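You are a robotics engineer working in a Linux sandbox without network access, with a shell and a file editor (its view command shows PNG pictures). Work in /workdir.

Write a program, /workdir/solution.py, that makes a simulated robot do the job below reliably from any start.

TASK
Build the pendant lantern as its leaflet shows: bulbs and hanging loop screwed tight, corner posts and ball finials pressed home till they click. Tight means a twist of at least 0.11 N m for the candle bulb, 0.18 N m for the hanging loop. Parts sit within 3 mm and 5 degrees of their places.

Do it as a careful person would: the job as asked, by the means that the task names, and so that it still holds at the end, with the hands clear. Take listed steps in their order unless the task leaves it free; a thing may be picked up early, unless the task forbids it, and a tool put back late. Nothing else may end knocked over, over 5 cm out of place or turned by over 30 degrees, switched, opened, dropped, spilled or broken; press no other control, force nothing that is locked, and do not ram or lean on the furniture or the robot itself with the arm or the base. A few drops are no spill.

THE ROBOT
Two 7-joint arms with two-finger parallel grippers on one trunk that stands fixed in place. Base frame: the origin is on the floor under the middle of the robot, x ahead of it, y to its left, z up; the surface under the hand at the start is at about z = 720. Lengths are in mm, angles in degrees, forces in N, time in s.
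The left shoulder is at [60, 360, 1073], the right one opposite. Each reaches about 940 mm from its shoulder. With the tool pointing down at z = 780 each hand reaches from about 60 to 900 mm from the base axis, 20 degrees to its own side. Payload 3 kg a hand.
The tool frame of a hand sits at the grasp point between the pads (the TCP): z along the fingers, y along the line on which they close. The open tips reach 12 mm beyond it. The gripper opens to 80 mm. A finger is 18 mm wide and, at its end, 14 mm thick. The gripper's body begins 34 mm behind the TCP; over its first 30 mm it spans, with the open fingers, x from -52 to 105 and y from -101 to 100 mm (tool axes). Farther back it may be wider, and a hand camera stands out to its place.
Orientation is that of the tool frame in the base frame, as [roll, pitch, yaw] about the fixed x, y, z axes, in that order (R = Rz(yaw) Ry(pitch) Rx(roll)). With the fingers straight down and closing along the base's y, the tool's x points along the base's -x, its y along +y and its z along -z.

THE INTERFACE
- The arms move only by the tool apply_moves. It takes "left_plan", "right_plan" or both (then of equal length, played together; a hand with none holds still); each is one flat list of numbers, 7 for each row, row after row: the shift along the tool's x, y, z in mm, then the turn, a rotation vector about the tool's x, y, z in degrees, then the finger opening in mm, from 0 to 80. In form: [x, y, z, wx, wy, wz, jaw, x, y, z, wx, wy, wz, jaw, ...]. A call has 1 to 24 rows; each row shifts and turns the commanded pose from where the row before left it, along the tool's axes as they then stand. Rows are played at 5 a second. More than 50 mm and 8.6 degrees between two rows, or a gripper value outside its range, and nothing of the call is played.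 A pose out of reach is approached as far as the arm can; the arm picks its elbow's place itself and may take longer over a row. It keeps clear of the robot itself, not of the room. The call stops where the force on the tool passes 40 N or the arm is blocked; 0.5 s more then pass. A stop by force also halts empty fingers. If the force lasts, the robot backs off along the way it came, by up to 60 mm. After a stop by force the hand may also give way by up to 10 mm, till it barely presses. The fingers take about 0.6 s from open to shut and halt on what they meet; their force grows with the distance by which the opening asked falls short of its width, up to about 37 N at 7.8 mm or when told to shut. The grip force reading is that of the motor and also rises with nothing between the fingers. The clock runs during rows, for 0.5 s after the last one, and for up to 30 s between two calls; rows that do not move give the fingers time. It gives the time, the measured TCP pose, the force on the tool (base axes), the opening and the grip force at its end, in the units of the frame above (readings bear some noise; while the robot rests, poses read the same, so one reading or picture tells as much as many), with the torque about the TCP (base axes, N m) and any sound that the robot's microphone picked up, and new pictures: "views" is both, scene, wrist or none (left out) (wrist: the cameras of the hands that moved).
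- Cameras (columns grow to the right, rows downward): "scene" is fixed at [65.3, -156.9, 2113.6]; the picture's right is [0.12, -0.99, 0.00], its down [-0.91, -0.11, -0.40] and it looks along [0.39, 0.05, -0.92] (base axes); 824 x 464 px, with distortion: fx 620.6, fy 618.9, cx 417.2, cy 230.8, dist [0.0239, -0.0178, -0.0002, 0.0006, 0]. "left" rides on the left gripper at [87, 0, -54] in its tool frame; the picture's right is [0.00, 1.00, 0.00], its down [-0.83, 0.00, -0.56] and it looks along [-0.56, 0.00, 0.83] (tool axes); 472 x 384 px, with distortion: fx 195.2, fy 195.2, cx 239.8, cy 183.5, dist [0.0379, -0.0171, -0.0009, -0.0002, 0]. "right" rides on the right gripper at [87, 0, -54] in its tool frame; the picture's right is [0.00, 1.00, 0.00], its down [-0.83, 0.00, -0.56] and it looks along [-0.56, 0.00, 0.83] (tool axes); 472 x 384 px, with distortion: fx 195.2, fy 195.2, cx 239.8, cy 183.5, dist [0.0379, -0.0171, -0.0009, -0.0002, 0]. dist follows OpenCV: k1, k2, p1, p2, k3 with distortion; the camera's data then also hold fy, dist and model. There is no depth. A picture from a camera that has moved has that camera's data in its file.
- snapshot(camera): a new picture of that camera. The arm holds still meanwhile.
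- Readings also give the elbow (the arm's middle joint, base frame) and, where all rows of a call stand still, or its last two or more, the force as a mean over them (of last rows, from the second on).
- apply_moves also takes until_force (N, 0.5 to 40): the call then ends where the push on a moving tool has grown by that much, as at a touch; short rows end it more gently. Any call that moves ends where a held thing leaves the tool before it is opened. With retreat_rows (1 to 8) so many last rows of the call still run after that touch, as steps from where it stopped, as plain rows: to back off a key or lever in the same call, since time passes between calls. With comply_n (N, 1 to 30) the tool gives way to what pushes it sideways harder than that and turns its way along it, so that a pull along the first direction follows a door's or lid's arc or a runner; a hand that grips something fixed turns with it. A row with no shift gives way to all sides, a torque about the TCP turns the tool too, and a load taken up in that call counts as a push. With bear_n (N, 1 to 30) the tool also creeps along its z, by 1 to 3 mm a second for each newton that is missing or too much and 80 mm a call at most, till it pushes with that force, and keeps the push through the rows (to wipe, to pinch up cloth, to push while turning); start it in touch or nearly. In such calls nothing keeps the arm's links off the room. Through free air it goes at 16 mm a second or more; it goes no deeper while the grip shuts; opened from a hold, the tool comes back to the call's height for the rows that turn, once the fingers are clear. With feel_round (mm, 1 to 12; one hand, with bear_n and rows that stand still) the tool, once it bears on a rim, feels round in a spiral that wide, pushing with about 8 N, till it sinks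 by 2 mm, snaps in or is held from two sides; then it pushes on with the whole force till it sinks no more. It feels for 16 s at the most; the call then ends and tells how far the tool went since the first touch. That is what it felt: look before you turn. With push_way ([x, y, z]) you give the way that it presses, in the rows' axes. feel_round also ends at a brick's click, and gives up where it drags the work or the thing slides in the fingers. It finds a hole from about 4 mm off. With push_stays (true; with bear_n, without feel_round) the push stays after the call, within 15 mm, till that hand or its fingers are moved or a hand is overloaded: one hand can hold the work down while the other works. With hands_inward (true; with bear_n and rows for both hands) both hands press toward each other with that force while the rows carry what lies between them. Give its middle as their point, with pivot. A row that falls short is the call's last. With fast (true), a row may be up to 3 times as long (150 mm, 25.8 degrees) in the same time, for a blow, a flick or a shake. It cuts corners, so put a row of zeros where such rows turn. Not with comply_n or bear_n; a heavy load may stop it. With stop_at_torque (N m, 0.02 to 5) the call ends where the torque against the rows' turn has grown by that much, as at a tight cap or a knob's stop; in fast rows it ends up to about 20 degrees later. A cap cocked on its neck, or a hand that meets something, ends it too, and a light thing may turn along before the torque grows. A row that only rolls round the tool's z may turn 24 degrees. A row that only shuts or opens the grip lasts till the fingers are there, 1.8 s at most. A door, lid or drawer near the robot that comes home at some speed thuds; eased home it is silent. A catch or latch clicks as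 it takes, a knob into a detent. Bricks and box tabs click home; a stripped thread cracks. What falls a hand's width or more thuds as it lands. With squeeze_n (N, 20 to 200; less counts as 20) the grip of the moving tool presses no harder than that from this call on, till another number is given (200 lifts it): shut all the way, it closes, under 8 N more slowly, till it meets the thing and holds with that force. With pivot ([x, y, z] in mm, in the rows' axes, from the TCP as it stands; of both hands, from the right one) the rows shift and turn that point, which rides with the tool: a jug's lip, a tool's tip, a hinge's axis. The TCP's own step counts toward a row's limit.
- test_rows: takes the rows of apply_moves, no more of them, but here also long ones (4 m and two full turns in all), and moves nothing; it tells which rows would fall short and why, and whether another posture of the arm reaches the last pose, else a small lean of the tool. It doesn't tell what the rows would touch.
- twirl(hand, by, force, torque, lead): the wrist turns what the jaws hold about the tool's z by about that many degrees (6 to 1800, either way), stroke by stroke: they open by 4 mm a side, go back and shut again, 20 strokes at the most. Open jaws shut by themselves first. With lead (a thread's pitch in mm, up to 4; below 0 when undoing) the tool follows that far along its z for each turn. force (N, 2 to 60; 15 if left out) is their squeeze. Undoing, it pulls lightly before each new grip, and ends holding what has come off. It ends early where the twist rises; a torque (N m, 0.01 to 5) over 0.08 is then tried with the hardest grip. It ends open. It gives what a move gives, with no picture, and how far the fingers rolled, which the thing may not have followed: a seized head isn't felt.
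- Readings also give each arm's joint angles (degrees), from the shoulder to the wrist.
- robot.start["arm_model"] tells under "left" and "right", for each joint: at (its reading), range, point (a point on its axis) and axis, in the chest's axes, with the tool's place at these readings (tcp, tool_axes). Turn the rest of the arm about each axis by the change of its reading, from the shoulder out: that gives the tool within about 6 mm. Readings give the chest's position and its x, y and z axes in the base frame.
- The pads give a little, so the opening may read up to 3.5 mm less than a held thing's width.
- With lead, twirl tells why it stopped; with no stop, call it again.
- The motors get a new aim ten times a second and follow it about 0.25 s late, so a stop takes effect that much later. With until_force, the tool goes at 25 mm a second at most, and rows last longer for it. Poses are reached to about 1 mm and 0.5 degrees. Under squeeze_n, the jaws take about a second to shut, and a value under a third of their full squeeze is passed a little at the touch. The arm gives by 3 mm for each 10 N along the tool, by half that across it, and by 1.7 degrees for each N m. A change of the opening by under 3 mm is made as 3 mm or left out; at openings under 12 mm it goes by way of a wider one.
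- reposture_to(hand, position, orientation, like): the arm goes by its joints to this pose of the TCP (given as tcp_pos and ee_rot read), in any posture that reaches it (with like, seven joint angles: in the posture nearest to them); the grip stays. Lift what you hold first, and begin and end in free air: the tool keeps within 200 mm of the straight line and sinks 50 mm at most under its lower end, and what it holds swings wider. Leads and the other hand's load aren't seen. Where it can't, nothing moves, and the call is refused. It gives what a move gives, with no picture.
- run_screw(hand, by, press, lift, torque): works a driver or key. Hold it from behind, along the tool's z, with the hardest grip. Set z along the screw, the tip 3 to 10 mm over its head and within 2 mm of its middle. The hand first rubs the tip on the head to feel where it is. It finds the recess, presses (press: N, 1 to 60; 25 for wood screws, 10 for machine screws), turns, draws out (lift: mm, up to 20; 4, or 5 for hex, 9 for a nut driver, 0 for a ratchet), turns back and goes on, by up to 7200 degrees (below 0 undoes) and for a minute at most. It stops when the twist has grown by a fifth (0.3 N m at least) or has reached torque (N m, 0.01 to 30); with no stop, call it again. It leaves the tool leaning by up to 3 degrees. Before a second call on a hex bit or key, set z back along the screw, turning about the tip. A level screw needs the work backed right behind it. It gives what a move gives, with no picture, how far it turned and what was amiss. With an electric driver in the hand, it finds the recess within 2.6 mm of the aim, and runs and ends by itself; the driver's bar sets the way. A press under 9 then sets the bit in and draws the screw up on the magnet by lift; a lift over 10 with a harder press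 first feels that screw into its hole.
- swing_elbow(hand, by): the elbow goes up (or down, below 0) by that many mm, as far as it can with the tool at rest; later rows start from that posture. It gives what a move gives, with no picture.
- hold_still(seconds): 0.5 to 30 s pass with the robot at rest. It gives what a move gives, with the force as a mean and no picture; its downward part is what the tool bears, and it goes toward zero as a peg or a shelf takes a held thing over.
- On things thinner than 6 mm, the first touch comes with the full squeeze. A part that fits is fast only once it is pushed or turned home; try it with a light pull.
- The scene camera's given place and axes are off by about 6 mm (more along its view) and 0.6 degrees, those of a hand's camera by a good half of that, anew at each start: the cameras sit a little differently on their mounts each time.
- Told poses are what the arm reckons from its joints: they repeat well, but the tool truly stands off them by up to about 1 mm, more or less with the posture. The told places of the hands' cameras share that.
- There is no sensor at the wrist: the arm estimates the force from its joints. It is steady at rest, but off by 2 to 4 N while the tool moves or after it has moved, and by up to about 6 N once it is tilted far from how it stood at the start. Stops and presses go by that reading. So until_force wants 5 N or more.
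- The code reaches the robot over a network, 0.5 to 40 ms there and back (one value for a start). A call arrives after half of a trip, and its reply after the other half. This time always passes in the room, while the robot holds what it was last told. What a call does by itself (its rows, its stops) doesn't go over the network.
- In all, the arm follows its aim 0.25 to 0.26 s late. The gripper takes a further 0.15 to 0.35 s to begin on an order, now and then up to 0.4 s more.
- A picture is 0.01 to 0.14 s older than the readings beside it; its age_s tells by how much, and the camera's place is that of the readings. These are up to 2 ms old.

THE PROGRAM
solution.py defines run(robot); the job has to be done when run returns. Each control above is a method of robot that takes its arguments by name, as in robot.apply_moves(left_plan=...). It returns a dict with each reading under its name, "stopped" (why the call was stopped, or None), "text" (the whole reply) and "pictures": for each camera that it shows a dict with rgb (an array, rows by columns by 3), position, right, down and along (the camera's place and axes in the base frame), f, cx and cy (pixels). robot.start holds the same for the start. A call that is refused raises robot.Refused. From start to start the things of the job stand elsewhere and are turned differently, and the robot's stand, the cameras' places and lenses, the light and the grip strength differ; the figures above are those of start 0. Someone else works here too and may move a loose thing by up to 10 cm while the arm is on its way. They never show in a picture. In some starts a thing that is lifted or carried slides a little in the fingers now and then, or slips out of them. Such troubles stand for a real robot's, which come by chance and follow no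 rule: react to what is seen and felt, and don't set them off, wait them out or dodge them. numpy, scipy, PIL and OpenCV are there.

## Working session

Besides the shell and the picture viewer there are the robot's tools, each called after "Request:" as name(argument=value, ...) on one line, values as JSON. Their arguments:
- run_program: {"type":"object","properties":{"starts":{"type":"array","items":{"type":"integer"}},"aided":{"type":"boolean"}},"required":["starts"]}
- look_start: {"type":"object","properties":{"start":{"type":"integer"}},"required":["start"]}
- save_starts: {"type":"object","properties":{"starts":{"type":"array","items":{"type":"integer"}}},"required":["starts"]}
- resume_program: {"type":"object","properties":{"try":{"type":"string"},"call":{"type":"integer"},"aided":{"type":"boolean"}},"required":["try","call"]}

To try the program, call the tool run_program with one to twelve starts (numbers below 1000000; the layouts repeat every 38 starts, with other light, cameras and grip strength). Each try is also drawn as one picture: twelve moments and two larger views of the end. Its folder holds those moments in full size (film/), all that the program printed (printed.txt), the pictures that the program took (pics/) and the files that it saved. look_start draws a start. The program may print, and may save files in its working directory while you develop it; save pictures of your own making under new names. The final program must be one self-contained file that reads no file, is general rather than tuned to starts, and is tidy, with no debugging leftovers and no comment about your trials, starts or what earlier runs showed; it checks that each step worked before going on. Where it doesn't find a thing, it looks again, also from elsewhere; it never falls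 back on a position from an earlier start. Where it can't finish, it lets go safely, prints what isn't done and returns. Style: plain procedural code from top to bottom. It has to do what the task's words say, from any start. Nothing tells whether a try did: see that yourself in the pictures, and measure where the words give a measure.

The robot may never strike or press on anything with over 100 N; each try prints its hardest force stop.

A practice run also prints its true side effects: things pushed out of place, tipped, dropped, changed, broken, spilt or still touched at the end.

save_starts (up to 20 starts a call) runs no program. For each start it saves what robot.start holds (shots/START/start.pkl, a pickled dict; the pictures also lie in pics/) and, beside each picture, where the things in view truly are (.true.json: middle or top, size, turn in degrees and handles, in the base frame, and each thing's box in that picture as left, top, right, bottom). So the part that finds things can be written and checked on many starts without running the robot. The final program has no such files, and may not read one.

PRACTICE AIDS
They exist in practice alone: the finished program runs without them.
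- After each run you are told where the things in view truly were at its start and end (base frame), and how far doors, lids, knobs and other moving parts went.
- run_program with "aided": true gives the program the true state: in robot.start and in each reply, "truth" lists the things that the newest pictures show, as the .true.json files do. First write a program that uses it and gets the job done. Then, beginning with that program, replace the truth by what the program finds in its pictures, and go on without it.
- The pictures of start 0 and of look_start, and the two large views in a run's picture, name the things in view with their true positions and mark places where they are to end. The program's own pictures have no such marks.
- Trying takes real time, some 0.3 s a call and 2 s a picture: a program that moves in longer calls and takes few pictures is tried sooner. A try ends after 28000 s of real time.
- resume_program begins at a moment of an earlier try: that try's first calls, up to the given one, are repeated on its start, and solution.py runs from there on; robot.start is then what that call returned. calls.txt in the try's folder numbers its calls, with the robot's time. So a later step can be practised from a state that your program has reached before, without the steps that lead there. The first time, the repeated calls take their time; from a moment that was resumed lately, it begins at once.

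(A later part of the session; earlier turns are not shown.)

```bash
cd /workdir && ls && wc -l src/*.py && cat src/s1_basics.py src/s2_build.py src/s3_parts.py
```

```text
__pycache__
dev0.py
devhook.py
devlib.py
devshapes.py
ev.sh
exp.py
exp13.py
eyes13.pkl
m1.py
m2.py
mk.sh
mont.py
pics
runs
sheet.py
shots
show.py
solution.py
src
start0
t.py
tdet.py
tplan.py
tr.sh
v
   68 src/s1_basics.py
  114 src/s2_build.py
   75 src/s3_parts.py
  229 src/s4_vision.py
  191 src/s5_arm.py
  198 src/s6_room.py
  252 src/s7_find.py
  158 src/s8_plan.py
  360 src/s9_job.py
 1645 total
"""Build the pendant lantern in the order of its leaflet.

Lengths are in mm, angles in degrees, forces in N. A pose is a 4 x 4 matrix. A part's own
frame has its origin in the middle of its foot and z up along its axis, as it sits when built.
"""
import itertools

import cv2
import numpy as np
from scipy.spatial import ConvexHull, cKDTree
from scipy.spatial.transform import Rotation

HANDS = ("right", "left")
TABLE_Z = 720.0
UP = np.array([0.0, 0.0, 1.0])


# ---------------------------------------------------------------- poses

def unit(v):
    v = np.asarray(v, float)
    return v / np.maximum(np.linalg.norm(v, axis=-1, keepdims=True), 1e-9)


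def shift(x=0.0, y=0.0, z=0.0):
    pose = np.eye(4)
    pose[:3, 3] = x, y, z
    return pose


def turn(x=0.0, y=0.0, z=0.0):
    """The pose that turns by this rotation vector."""
    pose = np.eye(4)
    pose[:3, :3] = cv2.Rodrigues(np.radians([x, y, z]))[0]
    return pose


def inverse(pose):
    back = np.eye(4)
    back[:3, :3] = pose[:3, :3].T
    back[:3, 3] = -pose[:3, :3].T @ pose[:3, 3]
    return back


def carry(pose, points):
    return np.asarray(points, float) @ pose[:3, :3].T + pose[:3, 3]


def turn_between(a, b):
    """The rotation vector from pose a to pose b, in the axes of a."""
    return Rotation.from_matrix(a[:3, :3].T @ b[:3, :3]).as_rotvec(degrees=True)


def angle(u, v):
    return float(np.degrees(np.arccos(np.clip(unit(u) @ unit(v), -1, 1))))


def heading(v):
    return float(np.degrees(np.arctan2(v[1], v[0])))


def wrap(degrees):
    return (degrees + 180.0) % 360.0 - 180.0


def apart(a, b):
    return float(np.linalg.norm(a[:3, 3] - b[:3, 3]))


# ---------------------------------------------------------------- shapes

BRASS, BLACK, WHITE, WOOD, GREEN = range(5)
OUTLINE, HOLE = 0, 1


def piece(colour, corners=None, creases=(), limbs=()):
    """A convex solid, with the creases and round flanks that can show as edges in a picture.

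    A crease is (point, tangent, the normals of its two faces, sort); a limb is (point on an
    axis, that axis, radius, slope of the radius).
    """
    solids = []
    if corners is not None:
        hull = ConvexHull(np.asarray(corners, float))
        planes = np.unique(np.round(hull.equations, 4), axis=0)
        solids.append({"corners": hull.points[hull.vertices], "planes": planes, "colour": colour})
    return {"solids": solids,
            "creases": [np.hstack([*crease, colour]) for crease in creases],
            "limbs": [np.hstack([*limb, colour]) for limb in limbs]}


def spread(a, b, gap=3.0):
    """Points about gap apart on the line from a to b, its ends left out."""
    a, b = np.asarray(a, float), np.asarray(b, float)
    count = max(1, round(float(np.linalg.norm(b - a)) / gap))
    return [a + (b - a) * (i + 0.5) / count for i in range(count)]


def compass(count):
    turns = np.arange(count) * 2 * np.pi / count
    return np.column_stack([np.cos(turns), np.sin(turns), np.zeros(count)])


def box(colour, low, high, gap=4.0):
    ends, axes = np.array([low, high], float), np.eye(3)
    creases = []
    for k, i, j in itertools.product(range(3), (0, 1), (0, 1)):
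        u, v = (k + 1) % 3, (k + 2) % 3
        line = ends.copy()
        line[:, u], line[:, v] = ends[i, u], ends[j, v]
        creases += [(point, axes[k], axes[u] * (2 * i - 1), axes[v] * (2 * j - 1), OUTLINE)
                    for point in spread(*line, gap)]
    return piece(colour, list(itertools.product(*ends.T)), creases)


def lathe(colour, profile, x=0.0, y=0.0):
    """A convex round solid from its (height, radius) pairs."""
    profile = np.array(profile, float)
    slopes = np.diff(profile[:, 1]) / np.diff(profile[:, 0])
    corners = [(x, y, z) + r * way for z, r in profile for way in compass(16)]
    limbs = [((x, y, z), UP, r, slope) for a, b, slope in zip(profile, profile[1:], slopes)
             for z, r in spread(a, b, 2.0)]
    creases = [((x, y, z) + r * way, np.cross(UP, way), face * UP, unit(way - slope * UP), OUTLINE)
               for (z, r), slope, face in ((profile[0], slopes[0], -1), (profile[-1], slopes[-1], 1))
               if r > 2 for way in compass(int(12 + 2 * r))]
    return piece(colour, corners, creases, limbs)


def rod(colour, a, b, radius):
    way = unit(np.subtract(b, a))
    across = compass(8)[:, :2] @ np.linalg.svd(way[None])[2][1:]
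    return piece(colour, [end + radius * side for end in (a, b) for side in across],
                 limbs=[(point, way, radius, 0.0) for point in spread(a, b)])


def round_hole(colour, x, y, z, radius, face=1):
    return piece(colour, creases=[((x, y, z) + radius * way, np.cross(UP, way), face * UP, -way, HOLE)
                                  for way in compass(int(10 + 2 * radius))])


def square_hole(colour, x, y, z, half):
    return piece(colour, creases=[
        ((x, y, z) + half * (way + along * np.cross(UP, way)), np.cross(UP, way), UP, -way, HOLE)
        for way in compass(4) for along in (-0.6, -0.2, 0.2, 0.6)])


def shape(*pieces):
    solids = [solid for one in pieces for solid in one["solids"]]
    corners = np.vstack([solid["corners"] for solid in solids])
    middle = (corners.min(0) + corners.max(0)) / 2
    return {"solids": solids, "corners": corners, "middle": middle,
            "radius": np.linalg.norm(corners - middle, axis=1).max(),
            "planes": np.vstack([solid["planes"] for solid in solids]).astype(np.float32),
            "first_planes": np.cumsum([0] + [len(solid["planes"]) for solid in solids[:-1]]),
            "creases": np.array([c for one in pieces for c in one["creases"]]).reshape(-1, 14),
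            "limbs": np.array([c for one in pieces for c in one["limbs"]]).reshape(-1, 9)}


def distance_to(form, pose, points):
    """A lower bound of each point's distance from a shape; below zero inside it."""
    local = carry(inverse(pose), points).astype(np.float32)
    heights = form["planes"][:, :3] @ local.T + form["planes"][:, 3:]
    return np.maximum.reduceat(heights, form["first_planes"], axis=0).min(0)


def hidden_by(form, pose, points, eye, grow):
    """Which points a shape, grown by so much, hides from the eye."""
    sight = points - eye
    to_middle = carry(pose, form["middle"]) - eye
    share = np.clip(sight @ to_middle / (sight * sight).sum(1), 0, 1)
    near = np.linalg.norm(to_middle - share[:, None] * sight, axis=1) < form["radius"] + abs(grow)
    hidden = np.zeros(len(points), bool)
    if near.any():
        back, planes = inverse(pose), form["planes"]
        start = planes[:, :3] @ carry(back, points[near]).T.astype(np.float32) + planes[:, 3:] - grow
        end = (planes[:, :3] @ carry(back, eye) + planes[:, 3] - grow)[:, None].astype(np.float32)
        cross = start / np.where(start == end, 1e-6, start - end)
        enter = np.maximum.reduceat(np.where(start >= end, cross, 0), form["first_planes"], axis=0)
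        leave = np.minimum.reduceat(np.where(start < end, cross, 1), form["first_planes"], axis=0)
        hidden[near] = (np.maximum(enter, 0) < np.minimum(leave, 1)).any(0)
    return hidden


# ---------------------------------------------------------------- the kit

STEMS = 37.0 * compass(12)[[3, 7, 11], :2]
CORNERS = 73.0 * np.array([(1, 1), (-1, 1), (-1, -1), (1, -1)])
RACK_SLOTS, RACK_FLOOR = (-84.0, -28.0, 28.0, 84.0), 8.0
BLOCK_HOLES = (-70.0, 0.0, 70.0)
BULB_GLASS = [(16.5, 7.3), (23, 10.8), (28, 13.7), (38, 16), (47, 16), (63, 12.2), (73, 7.6), (85, 0.6)]


def unlined(solid):
    return {**solid, "creases": [], "limbs": []}


def base_shape():
    pieces = [box(BLACK, (-84.6, -84.6, 2), (84.6, 84.6, 8))]
    for low, high in ((-83.4, -72), (72, 83.4)):
        pieces += [box(BLACK, (-73, low, 8), (73, high, 16.4)), box(BLACK, (low, -73, 8), (high, 73, 16.4))]
    for x, y in CORNERS:
        pieces += [box(BLACK, (x - 12, y - 12, 8), (x + 12, y + 12, 30.3), 3.0), square_hole(BLACK, x, y, 30.3, 6.4)]
    for x, y in STEMS:
        pieces += [unlined(lathe(BRASS, [(8, 13), (22, 13)], x, y)), lathe(BRASS, [(22, 8.9), (90, 8.9)], x, y),
                   round_hole(BRASS, x, y, 90, 6.4)]
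    return shape(*pieces)


def roof_shape():
    pieces = [lathe(BLACK, [(28, 14), (52, 14)]), lathe(BRASS, [(52, 4), (71, 4)])]
    for low, high in ((-85, -63), (63, 85)):
        pieces += [box(BLACK, (-85, low, 0), (85, high, 10)), box(BLACK, (low, -63, 0), (high, 63, 10))]
    pieces += [round_hole(BLACK, x, y, 10, 3.7) for x, y in CORNERS]
    for way in compass(4):
        rib = [way * out + UP * z for out, z in ((72, 11.7), (57, 17.6), (42, 19), (27, 22), (12, 31.7))]
        pieces += [rod(BLACK, a, b, 4) for a, b in zip(rib, rib[1:])]
    return shape(*pieces)


def loop_shape():
    ring = compass(18)[:, [0, 2, 1]] * 14.7 + 30.6 * UP
    return shape(lathe(BRASS, [(0, 12.2), (11, 12.2)]), round_hole(BRASS, 0, 0, 0, 4.2, -1),
                 *[rod(BRASS, a, b, 2.9) for a, b in zip(ring, np.roll(ring, 1, axis=0))])


def finial_shape():
    ball = [(19.4 + 9 * np.sin(a), 9 * np.cos(a)) for a in np.radians(np.linspace(-65, 65, 11))]
    return shape(lathe(BRASS, [(0, 8.3), (10.6, 8.3)]), lathe(BRASS, ball), round_hole(BRASS, 0, 0, 0, 3.3, -1))


def tube_shape(colour, foot, top, height, bore):
    return shape(lathe(colour, [(0, foot), (height, top)]), round_hole(colour, 0, 0, height, bore),
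                 round_hole(colour, 0, 0, 0, bore, -1))


SHAPES = {
    "base": base_shape(),
    "roof": roof_shape(),
    "loop": loop_shape(),
    "finial": finial_shape(),
    "cup": tube_shape(BRASS, 19.1, 21.1, 12.2, 9.8),
    "sleeve": tube_shape(WHITE, 12, 12, 55, 9.7),
    "collar": tube_shape(BLACK, 15.5, 15.5, 12, 4.4),
    "bulb": shape(lathe(WHITE, [(0.5, 5.4), (16.5, 5.4)]), lathe(WHITE, BULB_GLASS)),
    "post": shape(box(BLACK, (-6, -6, 0), (6, 6, 175), 3.0), lathe(BLACK, [(175, 3), (192, 3), (194.5, 1.5)])),
    "rack": shape(box(WOOD, (-110, -32, 0), (110, 32, 36))),
    "block": shape(box(WOOD, (-100, -28, 0), (100, 28, 24.5)), *[round_hole(WOOD, x, 0, 24.5, 7) for x in BLOCK_HOLES]),
}
FINGER = shape(box(BLACK, (-9, 0, -7), (9, 14.5, 12)),
               piece(WHITE, [(side * 10, y, z) for side in (-1, 1)
                             for y, z in ((9, -6), (17, -6), (16, -22), (27, -22), (13, -36), (27, -36))]))
PALM = shape(box(WHITE, (-20, -102, -100), (20, 102, -34)))


def gripper_at(tool, jaw):
    return [(PALM, tool), (FINGER, tool @ shift(y=jaw / 2)), (FINGER, tool @ turn(z=180) @ shift(y=jaw / 2))]
```

```bash
cd /workdir && cat src/s4_vision.py src/s5_arm.py
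```

```text
# ---------------------------------------------------------------- pictures

EYES = {}  # each hand camera's pose in its tool frame
TINTS = {}  # the table's hue in each hand camera


def ramp(value, start, end):
    return np.clip((value - start) / (end - start), 0, 1)


def colour_shares(rgb, hand):
    """How much each pixel looks brass, black, white, wooden and table green.

    Hues are taken relative to the table's, which a camera's first picture gives beside the grey gripper.
    """
    smooth = cv2.GaussianBlur(rgb, (0, 0), 0.7)
    logs = np.log(smooth + 6)
    hues, light = logs[..., ::2] - logs[..., 1:2], logs[..., 1]
    if hand not in TINTS:
        grey = np.median(hues[-12:], axis=(0, 1))
        table = (hues < grey - (0.05, 0.04)).all(2)
        TINTS[hand] = np.median(hues[table], axis=0) if table.mean() > 0.03 else grey - (0.11, 0.14)
    red, blue = cv2.split(hues - TINTS[hand])
    glare = ramp(smooth[..., 1], 215, 240) * ramp(blue, 0.03, -0.03)
    warm = np.maximum(ramp(red - 0.5 * blue, 0.18, 0.34), glare)
    yellow = np.maximum(ramp(-blue - 0.7 * red, -0.04, 0.04), glare)
    green = ramp(red, 0.085, 0.04) * ramp(blue, 0.17, 0.09) * (1 - warm)
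    table = green > 0.8
    dark = ramp(light - np.median(light[table] if table.mean() > 0.03 else light), -0.35, -0.65)
    plain = np.clip(1 - warm - green, 0, 1)
    return np.dstack([warm * yellow, plain * dark, plain * (1 - dark), warm * (1 - yellow),
                      green]).astype(np.float32)


def make_view(picture, hand, tool, jaw):
    rgb = picture["rgb"].astype(np.float32)
    if hand not in EYES:
        told = shift(*picture["position"])
        axes = np.column_stack([picture["right"], picture["down"], picture["along"]])
        told[:3, :3] = Rotation.from_matrix(axes).as_matrix()
        EYES[hand] = inverse(tool) @ told
    red, green, blue = cv2.split(rgb)
    return {"hand": hand, "tool": tool, "jaw": jaw, "colours": colour_shares(rgb, hand),
            "tones": np.dstack([0.3 * red + 0.6 * green + 0.1 * blue, 2.5 * (red - green), blue - green]),
            "focal": np.array([picture["f"], picture.get("fy", picture["f"])]),
            "centre": np.array([picture["cx"], picture["cy"]]),
            "dist": np.array(picture.get("dist", np.zeros(5)), float)}


def camera(view):
    return view["tool"] @ EYES[view["hand"]]


def project(view, points):
    """The pixels of points; what lies beside or behind the camera lands outside the picture."""
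    local = carry(inverse(camera(view)), points)
    flat = local[..., :2] / np.maximum(local[..., 2:], 1.0)
    x, y = np.clip(flat[..., 0], -1.5, 1.5), np.clip(flat[..., 1], -1.5, 1.5)
    k1, k2, p1, p2, k3 = view["dist"]
    r2 = np.minimum(x * x + y * y, 2.6)
    flat = flat * (1 + r2 * (k1 + r2 * (k2 + r2 * k3)))[..., None]
    flat[..., 0] += 2 * p1 * x * y + p2 * (r2 + 2 * x * x)
    flat[..., 1] += p1 * (r2 + 2 * y * y) + 2 * p2 * x * y
    return np.clip(flat, -40, 40) * view["focal"] + view["centre"]


def on_level(view, pixels, z):
    """Where the rays through pixels meet the level z."""
    flat = (np.asarray(pixels, float).reshape(-1, 1, 2) - view["centre"]) / view["focal"]
    flat = cv2.undistortPoints(flat, np.eye(3), view["dist"]).reshape(-1, 2)
    eye = camera(view)
    rays = np.column_stack([flat, np.ones(len(flat))]) @ eye[:3, :3].T
    return eye[:3, 3] + rays * ((z - eye[2, 3]) / np.minimum(rays[:, 2:], -1e-3))


def sample(image, pixels):
    grid = np.asarray(pixels, np.float32).reshape(len(pixels), -1, 2)
    values = cv2.remap(image, grid, None, cv2.INTER_LINEAR, borderMode=cv2.BORDER_REPLICATE)
    return values.reshape(*np.shape(pixels)[:-1], *image.shape[2:])


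def in_picture(view, pixels, border=5):
    rows, columns = view["colours"].shape[:2]
    return ((pixels > border) & (pixels < (columns - 1 - border, rows - 1 - border))).all(-1)


def in_sight(view, points, others, grow=2.0):
    """Which points the picture shows, with these (shape, pose) pairs and the hand in the way."""
    seen = in_picture(view, project(view, points))
    for form, pose in others + gripper_at(view["tool"], view["jaw"]):
        if seen.any():
            seen[seen] = ~hidden_by(form, pose, points[seen], camera(view)[:3, 3], grow)
    return seen


def paint(view, shapes, colour=None):
    """The silhouette of these (shape, pose) pairs, or that of their solids of one colour."""
    mask = np.zeros(view["colours"].shape[:2], np.uint8)
    solids = [carry(pose, solid["corners"]) for form, pose in shapes for solid in form["solids"]
              if colour in (None, solid["colour"])]
    if solids:
        corners, cuts = np.vstack(solids), np.cumsum([len(solid) for solid in solids])[:-1]
        pixels, depths = np.round(project(view, corners) * 16).astype(np.int32), carry(inverse(camera(view)), corners)[:, 2]
        for outline, depth in zip(np.split(pixels, cuts), np.split(depths, cuts)):
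            if (depth > 5).sum() > 2:
                cv2.fillConvexPoly(mask, cv2.convexHull(outline[depth > -40]), 1, shift=4)
    return mask


# ---------------------------------------------------------------- fitting shapes to edges

def edge_points(view, form, pose, others):
    """The shape's edges that show against another colour: points, outward normals, sorts, colours."""
    eye = carry(inverse(pose), camera(view)[:3, 3])
    point, tangent, first, second = (form["creases"][:, i:i + 3] for i in (0, 3, 6, 9))
    sort, sight = form["creases"][:, 12], unit(eye - point)
    front, back = (first * sight).sum(1), (second * sight).sum(1)
    normal = unit(np.cross(tangent, sight))
    outward = np.where(sort[:, None] == HOLE, second, first + second)
    normal *= np.sign((normal * outward).sum(1))[:, None]
    shown = np.where(sort == HOLE, front > 0.3, front * back < 0)
    shown &= np.abs((tangent * sight).sum(1)) < 0.96
    rows = [np.column_stack([point, normal, form["creases"][:, 12:]])[shown]]

    centre, axis, radius, slope, colour = np.split(form["limbs"], [3, 6, 7, 8], axis=1)
    height = ((eye - centre) * axis).sum(1, keepdims=True)
    toward = eye - centre - height * axis
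    cosine = (radius + slope * height) / np.maximum(np.linalg.norm(toward, axis=1, keepdims=True), 1e-6)
    sine = np.sqrt(np.maximum(1 - cosine ** 2, 0))
    for side in (-1, 1):
        way = cosine * unit(toward) + side * sine * np.cross(axis, unit(toward))
        rows.append(np.column_stack([centre + radius * way, unit(way - slope * axis),
                                     np.full(len(way), OUTLINE), colour])[sine[:, 0] > 0.25])

    rows = np.vstack(rows)
    points, normals = carry(pose, rows[:, :3]), rows[:, 3:6] @ pose[:3, :3].T
    keep = in_sight(view, points, others) & ~hidden_by(form, pose, points, camera(view)[:3, 3], -0.4)
    if keep.any():
        pixels, ways, _ = across_edges(view, points, normals)
        shapes = [(form, pose)] + others + gripper_at(view["tool"], view["jaw"])
        for colour in np.unique(rows[keep, 7]):
            backed = sample(paint(view, shapes, colour), pixels + 2.5 * ways) > 0
            keep &= ~(backed & (rows[:, 7] == colour) & (rows[:, 6] == OUTLINE))
    return rows[keep]


def across_edges(view, points, normals):
    """Each edge point's pixel, its outward way in the picture and the pixels per mm that way."""
    pixels = project(view, points)
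    along = unit(project(view, points + 0.2 * np.cross(normals, unit(points - camera(view)[:3, 3]))) - pixels)
    ways = along[:, ::-1] * (1, -1)
    gains = ((project(view, points + 0.2 * normals) - pixels) * ways).sum(1) / 0.2
    return pixels, ways * np.sign(gains)[:, None], np.abs(gains)


def find_edges(view, pixels, ways, sorts, colours, reach):
    """How many pixels outward each edge truly lies, and how clear it is (0 to 1)."""
    steps = np.arange(-reach - 3, reach + 3.01, 0.5)
    line = pixels[:, None] + steps[:, None] * ways[:, None]
    beside = 0.7 * ways[:, None, ::-1] * (1, -1)
    tones = (sample(view["tones"], line + beside) + sample(view["tones"], line - beside)) / 2
    shares = sample(view["colours"], line)
    each = np.arange(len(pixels))
    own = shares[each, :, colours.astype(int)]
    own += (colours == BRASS)[:, None] * shares[..., WOOD] * 0.5 + (colours == WOOD)[:, None] * shares[..., BRASS]
    own = np.where((sorts == HOLE)[:, None], np.log(tones[..., 0] + 6), own)
    drop = np.zeros_like(own)
    drop[:, 3:-3] = np.clip(own[:, :-6] - own[:, 6:], 0, 1)
    change = np.zeros_like(tones)
    change[:, 1:-1] = tones[:, 2:] - tones[:, :-2]
    change[(sorts == HOLE) | (colours == BLACK), :, 1:] *= 0.3
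    steep = cv2.GaussianBlur(np.linalg.norm(change, axis=2), (3, 1), 0)
    merit = np.sqrt(steep) * drop * np.exp(-0.5 * (steps / reach) ** 2) * (np.abs(steps) <= reach)
    best = merit.argmax(1).clip(4, len(steps) - 5)
    clear = ramp(drop[each, best], 0.1, 0.4)
    for _ in range(2):
        best += np.stack([steep[each, best + i] for i in (-1, 0, 1)]).argmax(0) - 1
    before, peak, after = (steep[each, best + i] for i in (-1, 0, 1))
    fine = np.clip(0.5 * (after - before) / np.maximum(2 * peak - before - after, 1e-3), -1, 1)
    return steps[best] + 0.5 * fine, clear * ramp(peak, 2, 10)


def nudged(pose, twist, about):
    """The pose shifted by twist[:3] and turned by twist[3:] about a point, in outer axes."""
    return shift(*(about + twist[:3])) @ turn(*twist[3:]) @ shift(*-about) @ pose


def fit(form, pose, views, leeway, others=(), reach=6.0, axes=np.eye(3), eye_leeway=None):
    """Fit a shape to the edges in some views.

    leeway is how far the pose may be off along and about the given axes. With eye_leeway, the
    camera's place on the hand is fitted too. Gives the pose and the share of edges that agree.
    """
    sigmas = np.hstack([leeway, 0.3, np.zeros(6) if eye_leeway is None else eye_leeway])
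    stiffness = 1 / np.maximum(sigmas, 1e-4) ** 2
    total, agree = np.zeros(13), 0.0
    reaches = [r for r in (reach, reach, 0.7 * reach, 0.5 * reach, 0.3 * reach) if r > 2] + [2, 2, 1.5, 1.5]
    for count, span in enumerate(reaches):
        if count % 2 == 0:
            edges = [edge_points(view, form, pose, list(others)) for view in views]
        about, slopes, gaps, clears = carry(pose, form["middle"]), [], [], []
        for view, rows in zip(views, edges):
            if len(rows) < 4:
                continue
            points, normals, eye = carry(pose, rows[:, :3]), rows[:, 3:6] @ pose[:3, :3].T, camera(view)
            pixels, ways, gains = across_edges(view, points, normals)
            gap, clear = find_edges(view, pixels, ways, rows[:, 6], rows[:, 7], np.ceil(2 * span) / 2)
            pull = normals * gains[:, None]
            slopes.append(np.column_stack([
                pull @ axes, np.radians(np.cross(points - about, pull)) @ axes, rows[:, 6] == OUTLINE,
                -pull @ eye[:3, :3], -np.radians(np.cross(points - eye[:3, 3], pull)) @ eye[:3, :3]]))
            gaps.append(gap - total[6] * (rows[:, 6] == OUTLINE))
            clears.append(clear)
        if not slopes:
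            return pose, 0.0
        slopes, gaps, clears = np.vstack(slopes), np.hstack(gaps), np.hstack(clears)
        step = np.zeros(13)
        for scale in (span, 0.5 * span, 0.25 * span):
            weights = 2 * clears / (1 + ((gaps - slopes @ step) / scale) ** 2) ** 2
            step = np.linalg.solve((slopes.T * weights) @ slopes + np.diag(stiffness),
                                   slopes.T @ (weights * gaps) - stiffness * total)
        total += step
        pose = nudged(pose, np.hstack([axes @ step[:3], axes @ step[3:6]]), about)
        if eye_leeway is not None:
            EYES[views[0]["hand"]] = EYES[views[0]["hand"]] @ shift(*step[7:10]) @ turn(*step[10:])
        agree = float(np.mean((np.abs(gaps - slopes @ step) < 0.8) & (clears > 0.2)))
    return pose, agree


# ---------------------------------------------------------------- the arms

LINK = {}  # the robot and its latest readings
ARMS = {hand: {} for hand in HANDS}  # each arm's model, commanded pose and opening, and what it holds


class Setback(Exception):
    """A step did not come off."""


def connect(robot):
    LINK.update(robot=robot, readings=robot.start)
    chest = shift(*robot.start["chest position"])
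    chest[:3, :3] = np.transpose(robot.start["chest axes"])
    for hand in HANDS:
        model = robot.start["arm_model"][hand]
        tool = shift(*model["tcp"])
        tool[:3, :3] = Rotation.from_matrix(np.transpose(model["tool_axes"])).as_matrix()
        ARMS[hand].update(at=np.array(model["at"]), range=np.array(model["range"]), tool=chest @ tool,
                          points=carry(chest, model["point"]), axes=unit(model["axis"]) @ chest[:3, :3].T,
                          aim=tool_pose(hand), rests=0, jaw=80.0, load=None)


def reading(hand, name):
    return np.array(LINK["readings"][f"{hand}_{name}"], float)


def tool_pose(hand):
    pose = shift(*reading(hand, "tcp_pos"))
    pose[:3, :3] = Rotation.from_euler("xyz", reading(hand, "ee_rot"), degrees=True).as_matrix()
    return pose


def command(name, **arguments):
    try:
        LINK["readings"] = getattr(LINK["robot"], name)(**arguments)
    except LINK["robot"].Refused as refusal:
        raise Setback(f"{name} was refused: {refusal}") from refusal
    return LINK["readings"]


def hand_pose(place, yaw, lean=0.0, roll=0.0):
    """A tool pose. With no lean it points down and its camera looks toward yaw; lean raises the camera."""
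    return shift(*place) @ turn(z=yaw) @ turn(x=roll) @ turn(y=lean + 180.0)


def hand_angles(hand, pose):
    """A tool pose's yaw, lean and roll, the yaw on the turn that suits the wrist."""
    across, along = pose[:3, 1], pose[:3, 2]
    middle = easy_yaw(hand, pose[:3, 3])
    yaw = middle + wrap(heading(across) - 90 - middle)
    roll = np.degrees(np.arcsin(np.clip(across[2], -1, 1)))
    along = along @ (turn(z=yaw) @ turn(x=roll))[:3, :3]
    return np.array([yaw, np.degrees(np.arctan2(-along[0], -along[2])), roll])


def bearing(hand, place):
    return heading(np.asarray(place)[:2] - ARMS[hand]["points"][0, :2])


def stretch(hand, place):
    return float(np.linalg.norm(np.asarray(place)[:2] - ARMS[hand]["points"][0, :2]))


def easy_yaw(hand, place):
    """The yaw at which the last joint is in the middle of its range."""
    return bearing(hand, place) - ARMS[hand]["axes"][0, 2] * ARMS[hand]["range"][6].mean()


def arm_frames(hand, joints):
    """For rows of joint angles: the tool poses and each joint's point and axis."""
    arm = ARMS[hand]
    frames = np.tile(np.eye(4), (len(joints), 1, 1))
    points, axes = [], []
    for point, axis, change in zip(arm["points"], arm["axes"], np.radians(joints - arm["at"]).T):
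        points.append(frames[:, :3, :3] @ point + frames[:, :3, 3])
        axes.append(frames[:, :3, :3] @ axis)
        cross = np.cross(np.eye(3), axis)
        step = np.tile(np.eye(4), (len(joints), 1, 1))
        step[:, :3, :3] += np.sin(change)[:, None, None] * cross + (1 - np.cos(change))[:, None, None] * (cross @ cross)
        step[:, :3, 3] = point - step[:, :3, :3] @ point
        frames = frames @ step
    return frames @ arm["tool"], np.stack(points, 1), np.stack(axes, 1)


def stepped(hand, joints, poses, wish=0.0):
    """Rows of joint angles moved toward tool poses by the least motion, as the robot does it."""
    tools, points, axes = arm_frames(hand, joints)
    twist = Rotation.from_matrix(poses[:, :3, :3] @ tools[:, :3, :3].transpose(0, 2, 1)).as_rotvec()
    error = np.hstack([(poses[:, :3, 3] - tools[:, :3, 3]) / 300, twist])
    effect = np.concatenate([np.cross(axes, tools[:, None, :3, 3] - points) / 300, axes], axis=2)
    left = error - np.einsum("nij,ni->nj", effect, np.radians(wish + 0 * joints))
    weights = np.linalg.solve(effect.transpose(0, 2, 1) @ effect + 0.0005 * np.eye(6), left[..., None])
    step = wish + np.degrees(effect @ weights)[..., 0]
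    return joints + step / np.maximum(np.abs(step).max(1, keepdims=True) / 20, 1)


def spare_turn(hand, joints, poses):
    """How far each row of joint angles stays from the limits; below zero where it misses its pose."""
    low, high = ARMS[hand]["range"].T
    low = low + (0, 0, 0, 28, 0, 0, 0)  # the elbow is straight well before its stop
    spare = np.minimum(joints - low, high - joints).min(1)
    miss = np.linalg.norm((arm_frames(hand, joints)[0] - poses)[:, :3] * (100, 100, 100, 1), axis=(1, 2))
    return np.where(miss < 1.5, np.minimum(spare, 85 - np.abs(joints[:, 2])), -1.0)


def postures(hand, poses):
    """The joint angles at these tool poses, when the arm comes from above with its elbow up."""
    poses, side = np.array(poses), ARMS[hand]["axes"][0, 2]
    starts, joints = [], []
    for pose in poses:
        yaw, way = hand_angles(hand, pose)[0], bearing(hand, pose[:3, 3])
        inward = turn(z=way)[:3, 0] * min(650 - stretch(hand, pose[:3, 3]), 0)
        starts.append(hand_pose(pose[:3, 3] + inward + 60 * UP, yaw))
        joints.append([side * way, 25, 0, 120, 0, 35, side * (way - yaw)])
    starts, joints = np.array(starts), np.array(joints)
    for _ in range(8):
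        joints = stepped(hand, joints, starts, -joints * (0, 0, 1, 0, 0, 0, 0))
    turns = Rotation.from_matrix(starts[:, :3, :3].transpose(0, 2, 1) @ poses[:, :3, :3]).as_rotvec()
    for share in np.minimum(np.arange(1, 25) / 20, 1):
        between = starts + share * (poses - starts)
        between[:, :3, :3] = starts[:, :3, :3] @ Rotation.from_rotvec(share * turns).as_matrix()
        joints = stepped(hand, joints, between)
    return joints


def follow(hand, joints, poses):
    """The joint angles that the arm goes through along these poses."""
    rows = [np.array(joints, float)[None]]
    for pose in poses:
        rows.append(stepped(hand, stepped(hand, rows[-1], pose[None]), pose[None]))
    return np.vstack(rows[1:])


def blend(a, b, share):
    pose = a @ turn(*(turn_between(a, b) * share))
    pose[:3, 3] += (b[:3, 3] - a[:3, 3]) * share
    return pose


def play(hand, poses, **options):
    """Play one row to each pose. Gives why it stopped, or None."""
    arm = ARMS[hand]
    for first in range(0, len(poses), 24):
        rows = []
        for pose in poses[first:first + 24]:
            rows += [*carry(inverse(arm["aim"]), pose[:3, 3]), *turn_between(arm["aim"], pose), arm["jaw"]]
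            arm["aim"] = pose
        stopped = command("apply_moves", **{f"{hand}_plan": [float(v) for v in rows]}, **options)["stopped"]
        actual = tool_pose(hand)
        astray = apart(arm["aim"], actual) > 8 or np.linalg.norm(turn_between(arm["aim"], actual)) > 3
        if stopped or astray or "bear_n" in options or "comply_n" in options:
            arm.update(aim=actual, rests=0)
        if stopped:
            return stopped
    return None


def line(a, b, speed):
    """The poses of the rows from a to b, at so many mm a row."""
    count = max(apart(a, b) / speed, np.linalg.norm(turn_between(a, b)) / min(8.0, speed), 1)
    return [blend(a, b, share) for share in np.linspace(0, 1, int(np.ceil(count)) + 1)[1:]]


def settle(hand):
    """Come to rest in free air, and learn from the reading where the commanded pose lies."""
    arm = ARMS[hand]
    play(hand, [arm["aim"]])
    arm["rests"] = min(arm["rests"] + 1, 4)
    arm["aim"] = blend(arm["aim"], tool_pose(hand), 1 / arm["rests"])


def move(hand, pose, speed=15.0):
    """A straight move through free air."""
    stopped = play(hand, line(ARMS[hand]["aim"], pose, speed))
    if stopped:
        raise Setback(stopped)


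def set_jaws(hand, opening, squeeze=200):
    ARMS[hand]["jaw"] = float(np.clip(opening, 0, 80))
    play(hand, [ARMS[hand]["aim"]] * 4, squeeze_n=squeeze)
    return float(reading(hand, "grip_width"))


def look(hand):
    settle(hand)
    picture = LINK["robot"].snapshot(camera=hand)["pictures"][hand]
    return make_view(picture, hand, tool_pose(hand), float(reading(hand, "grip_width")))
```

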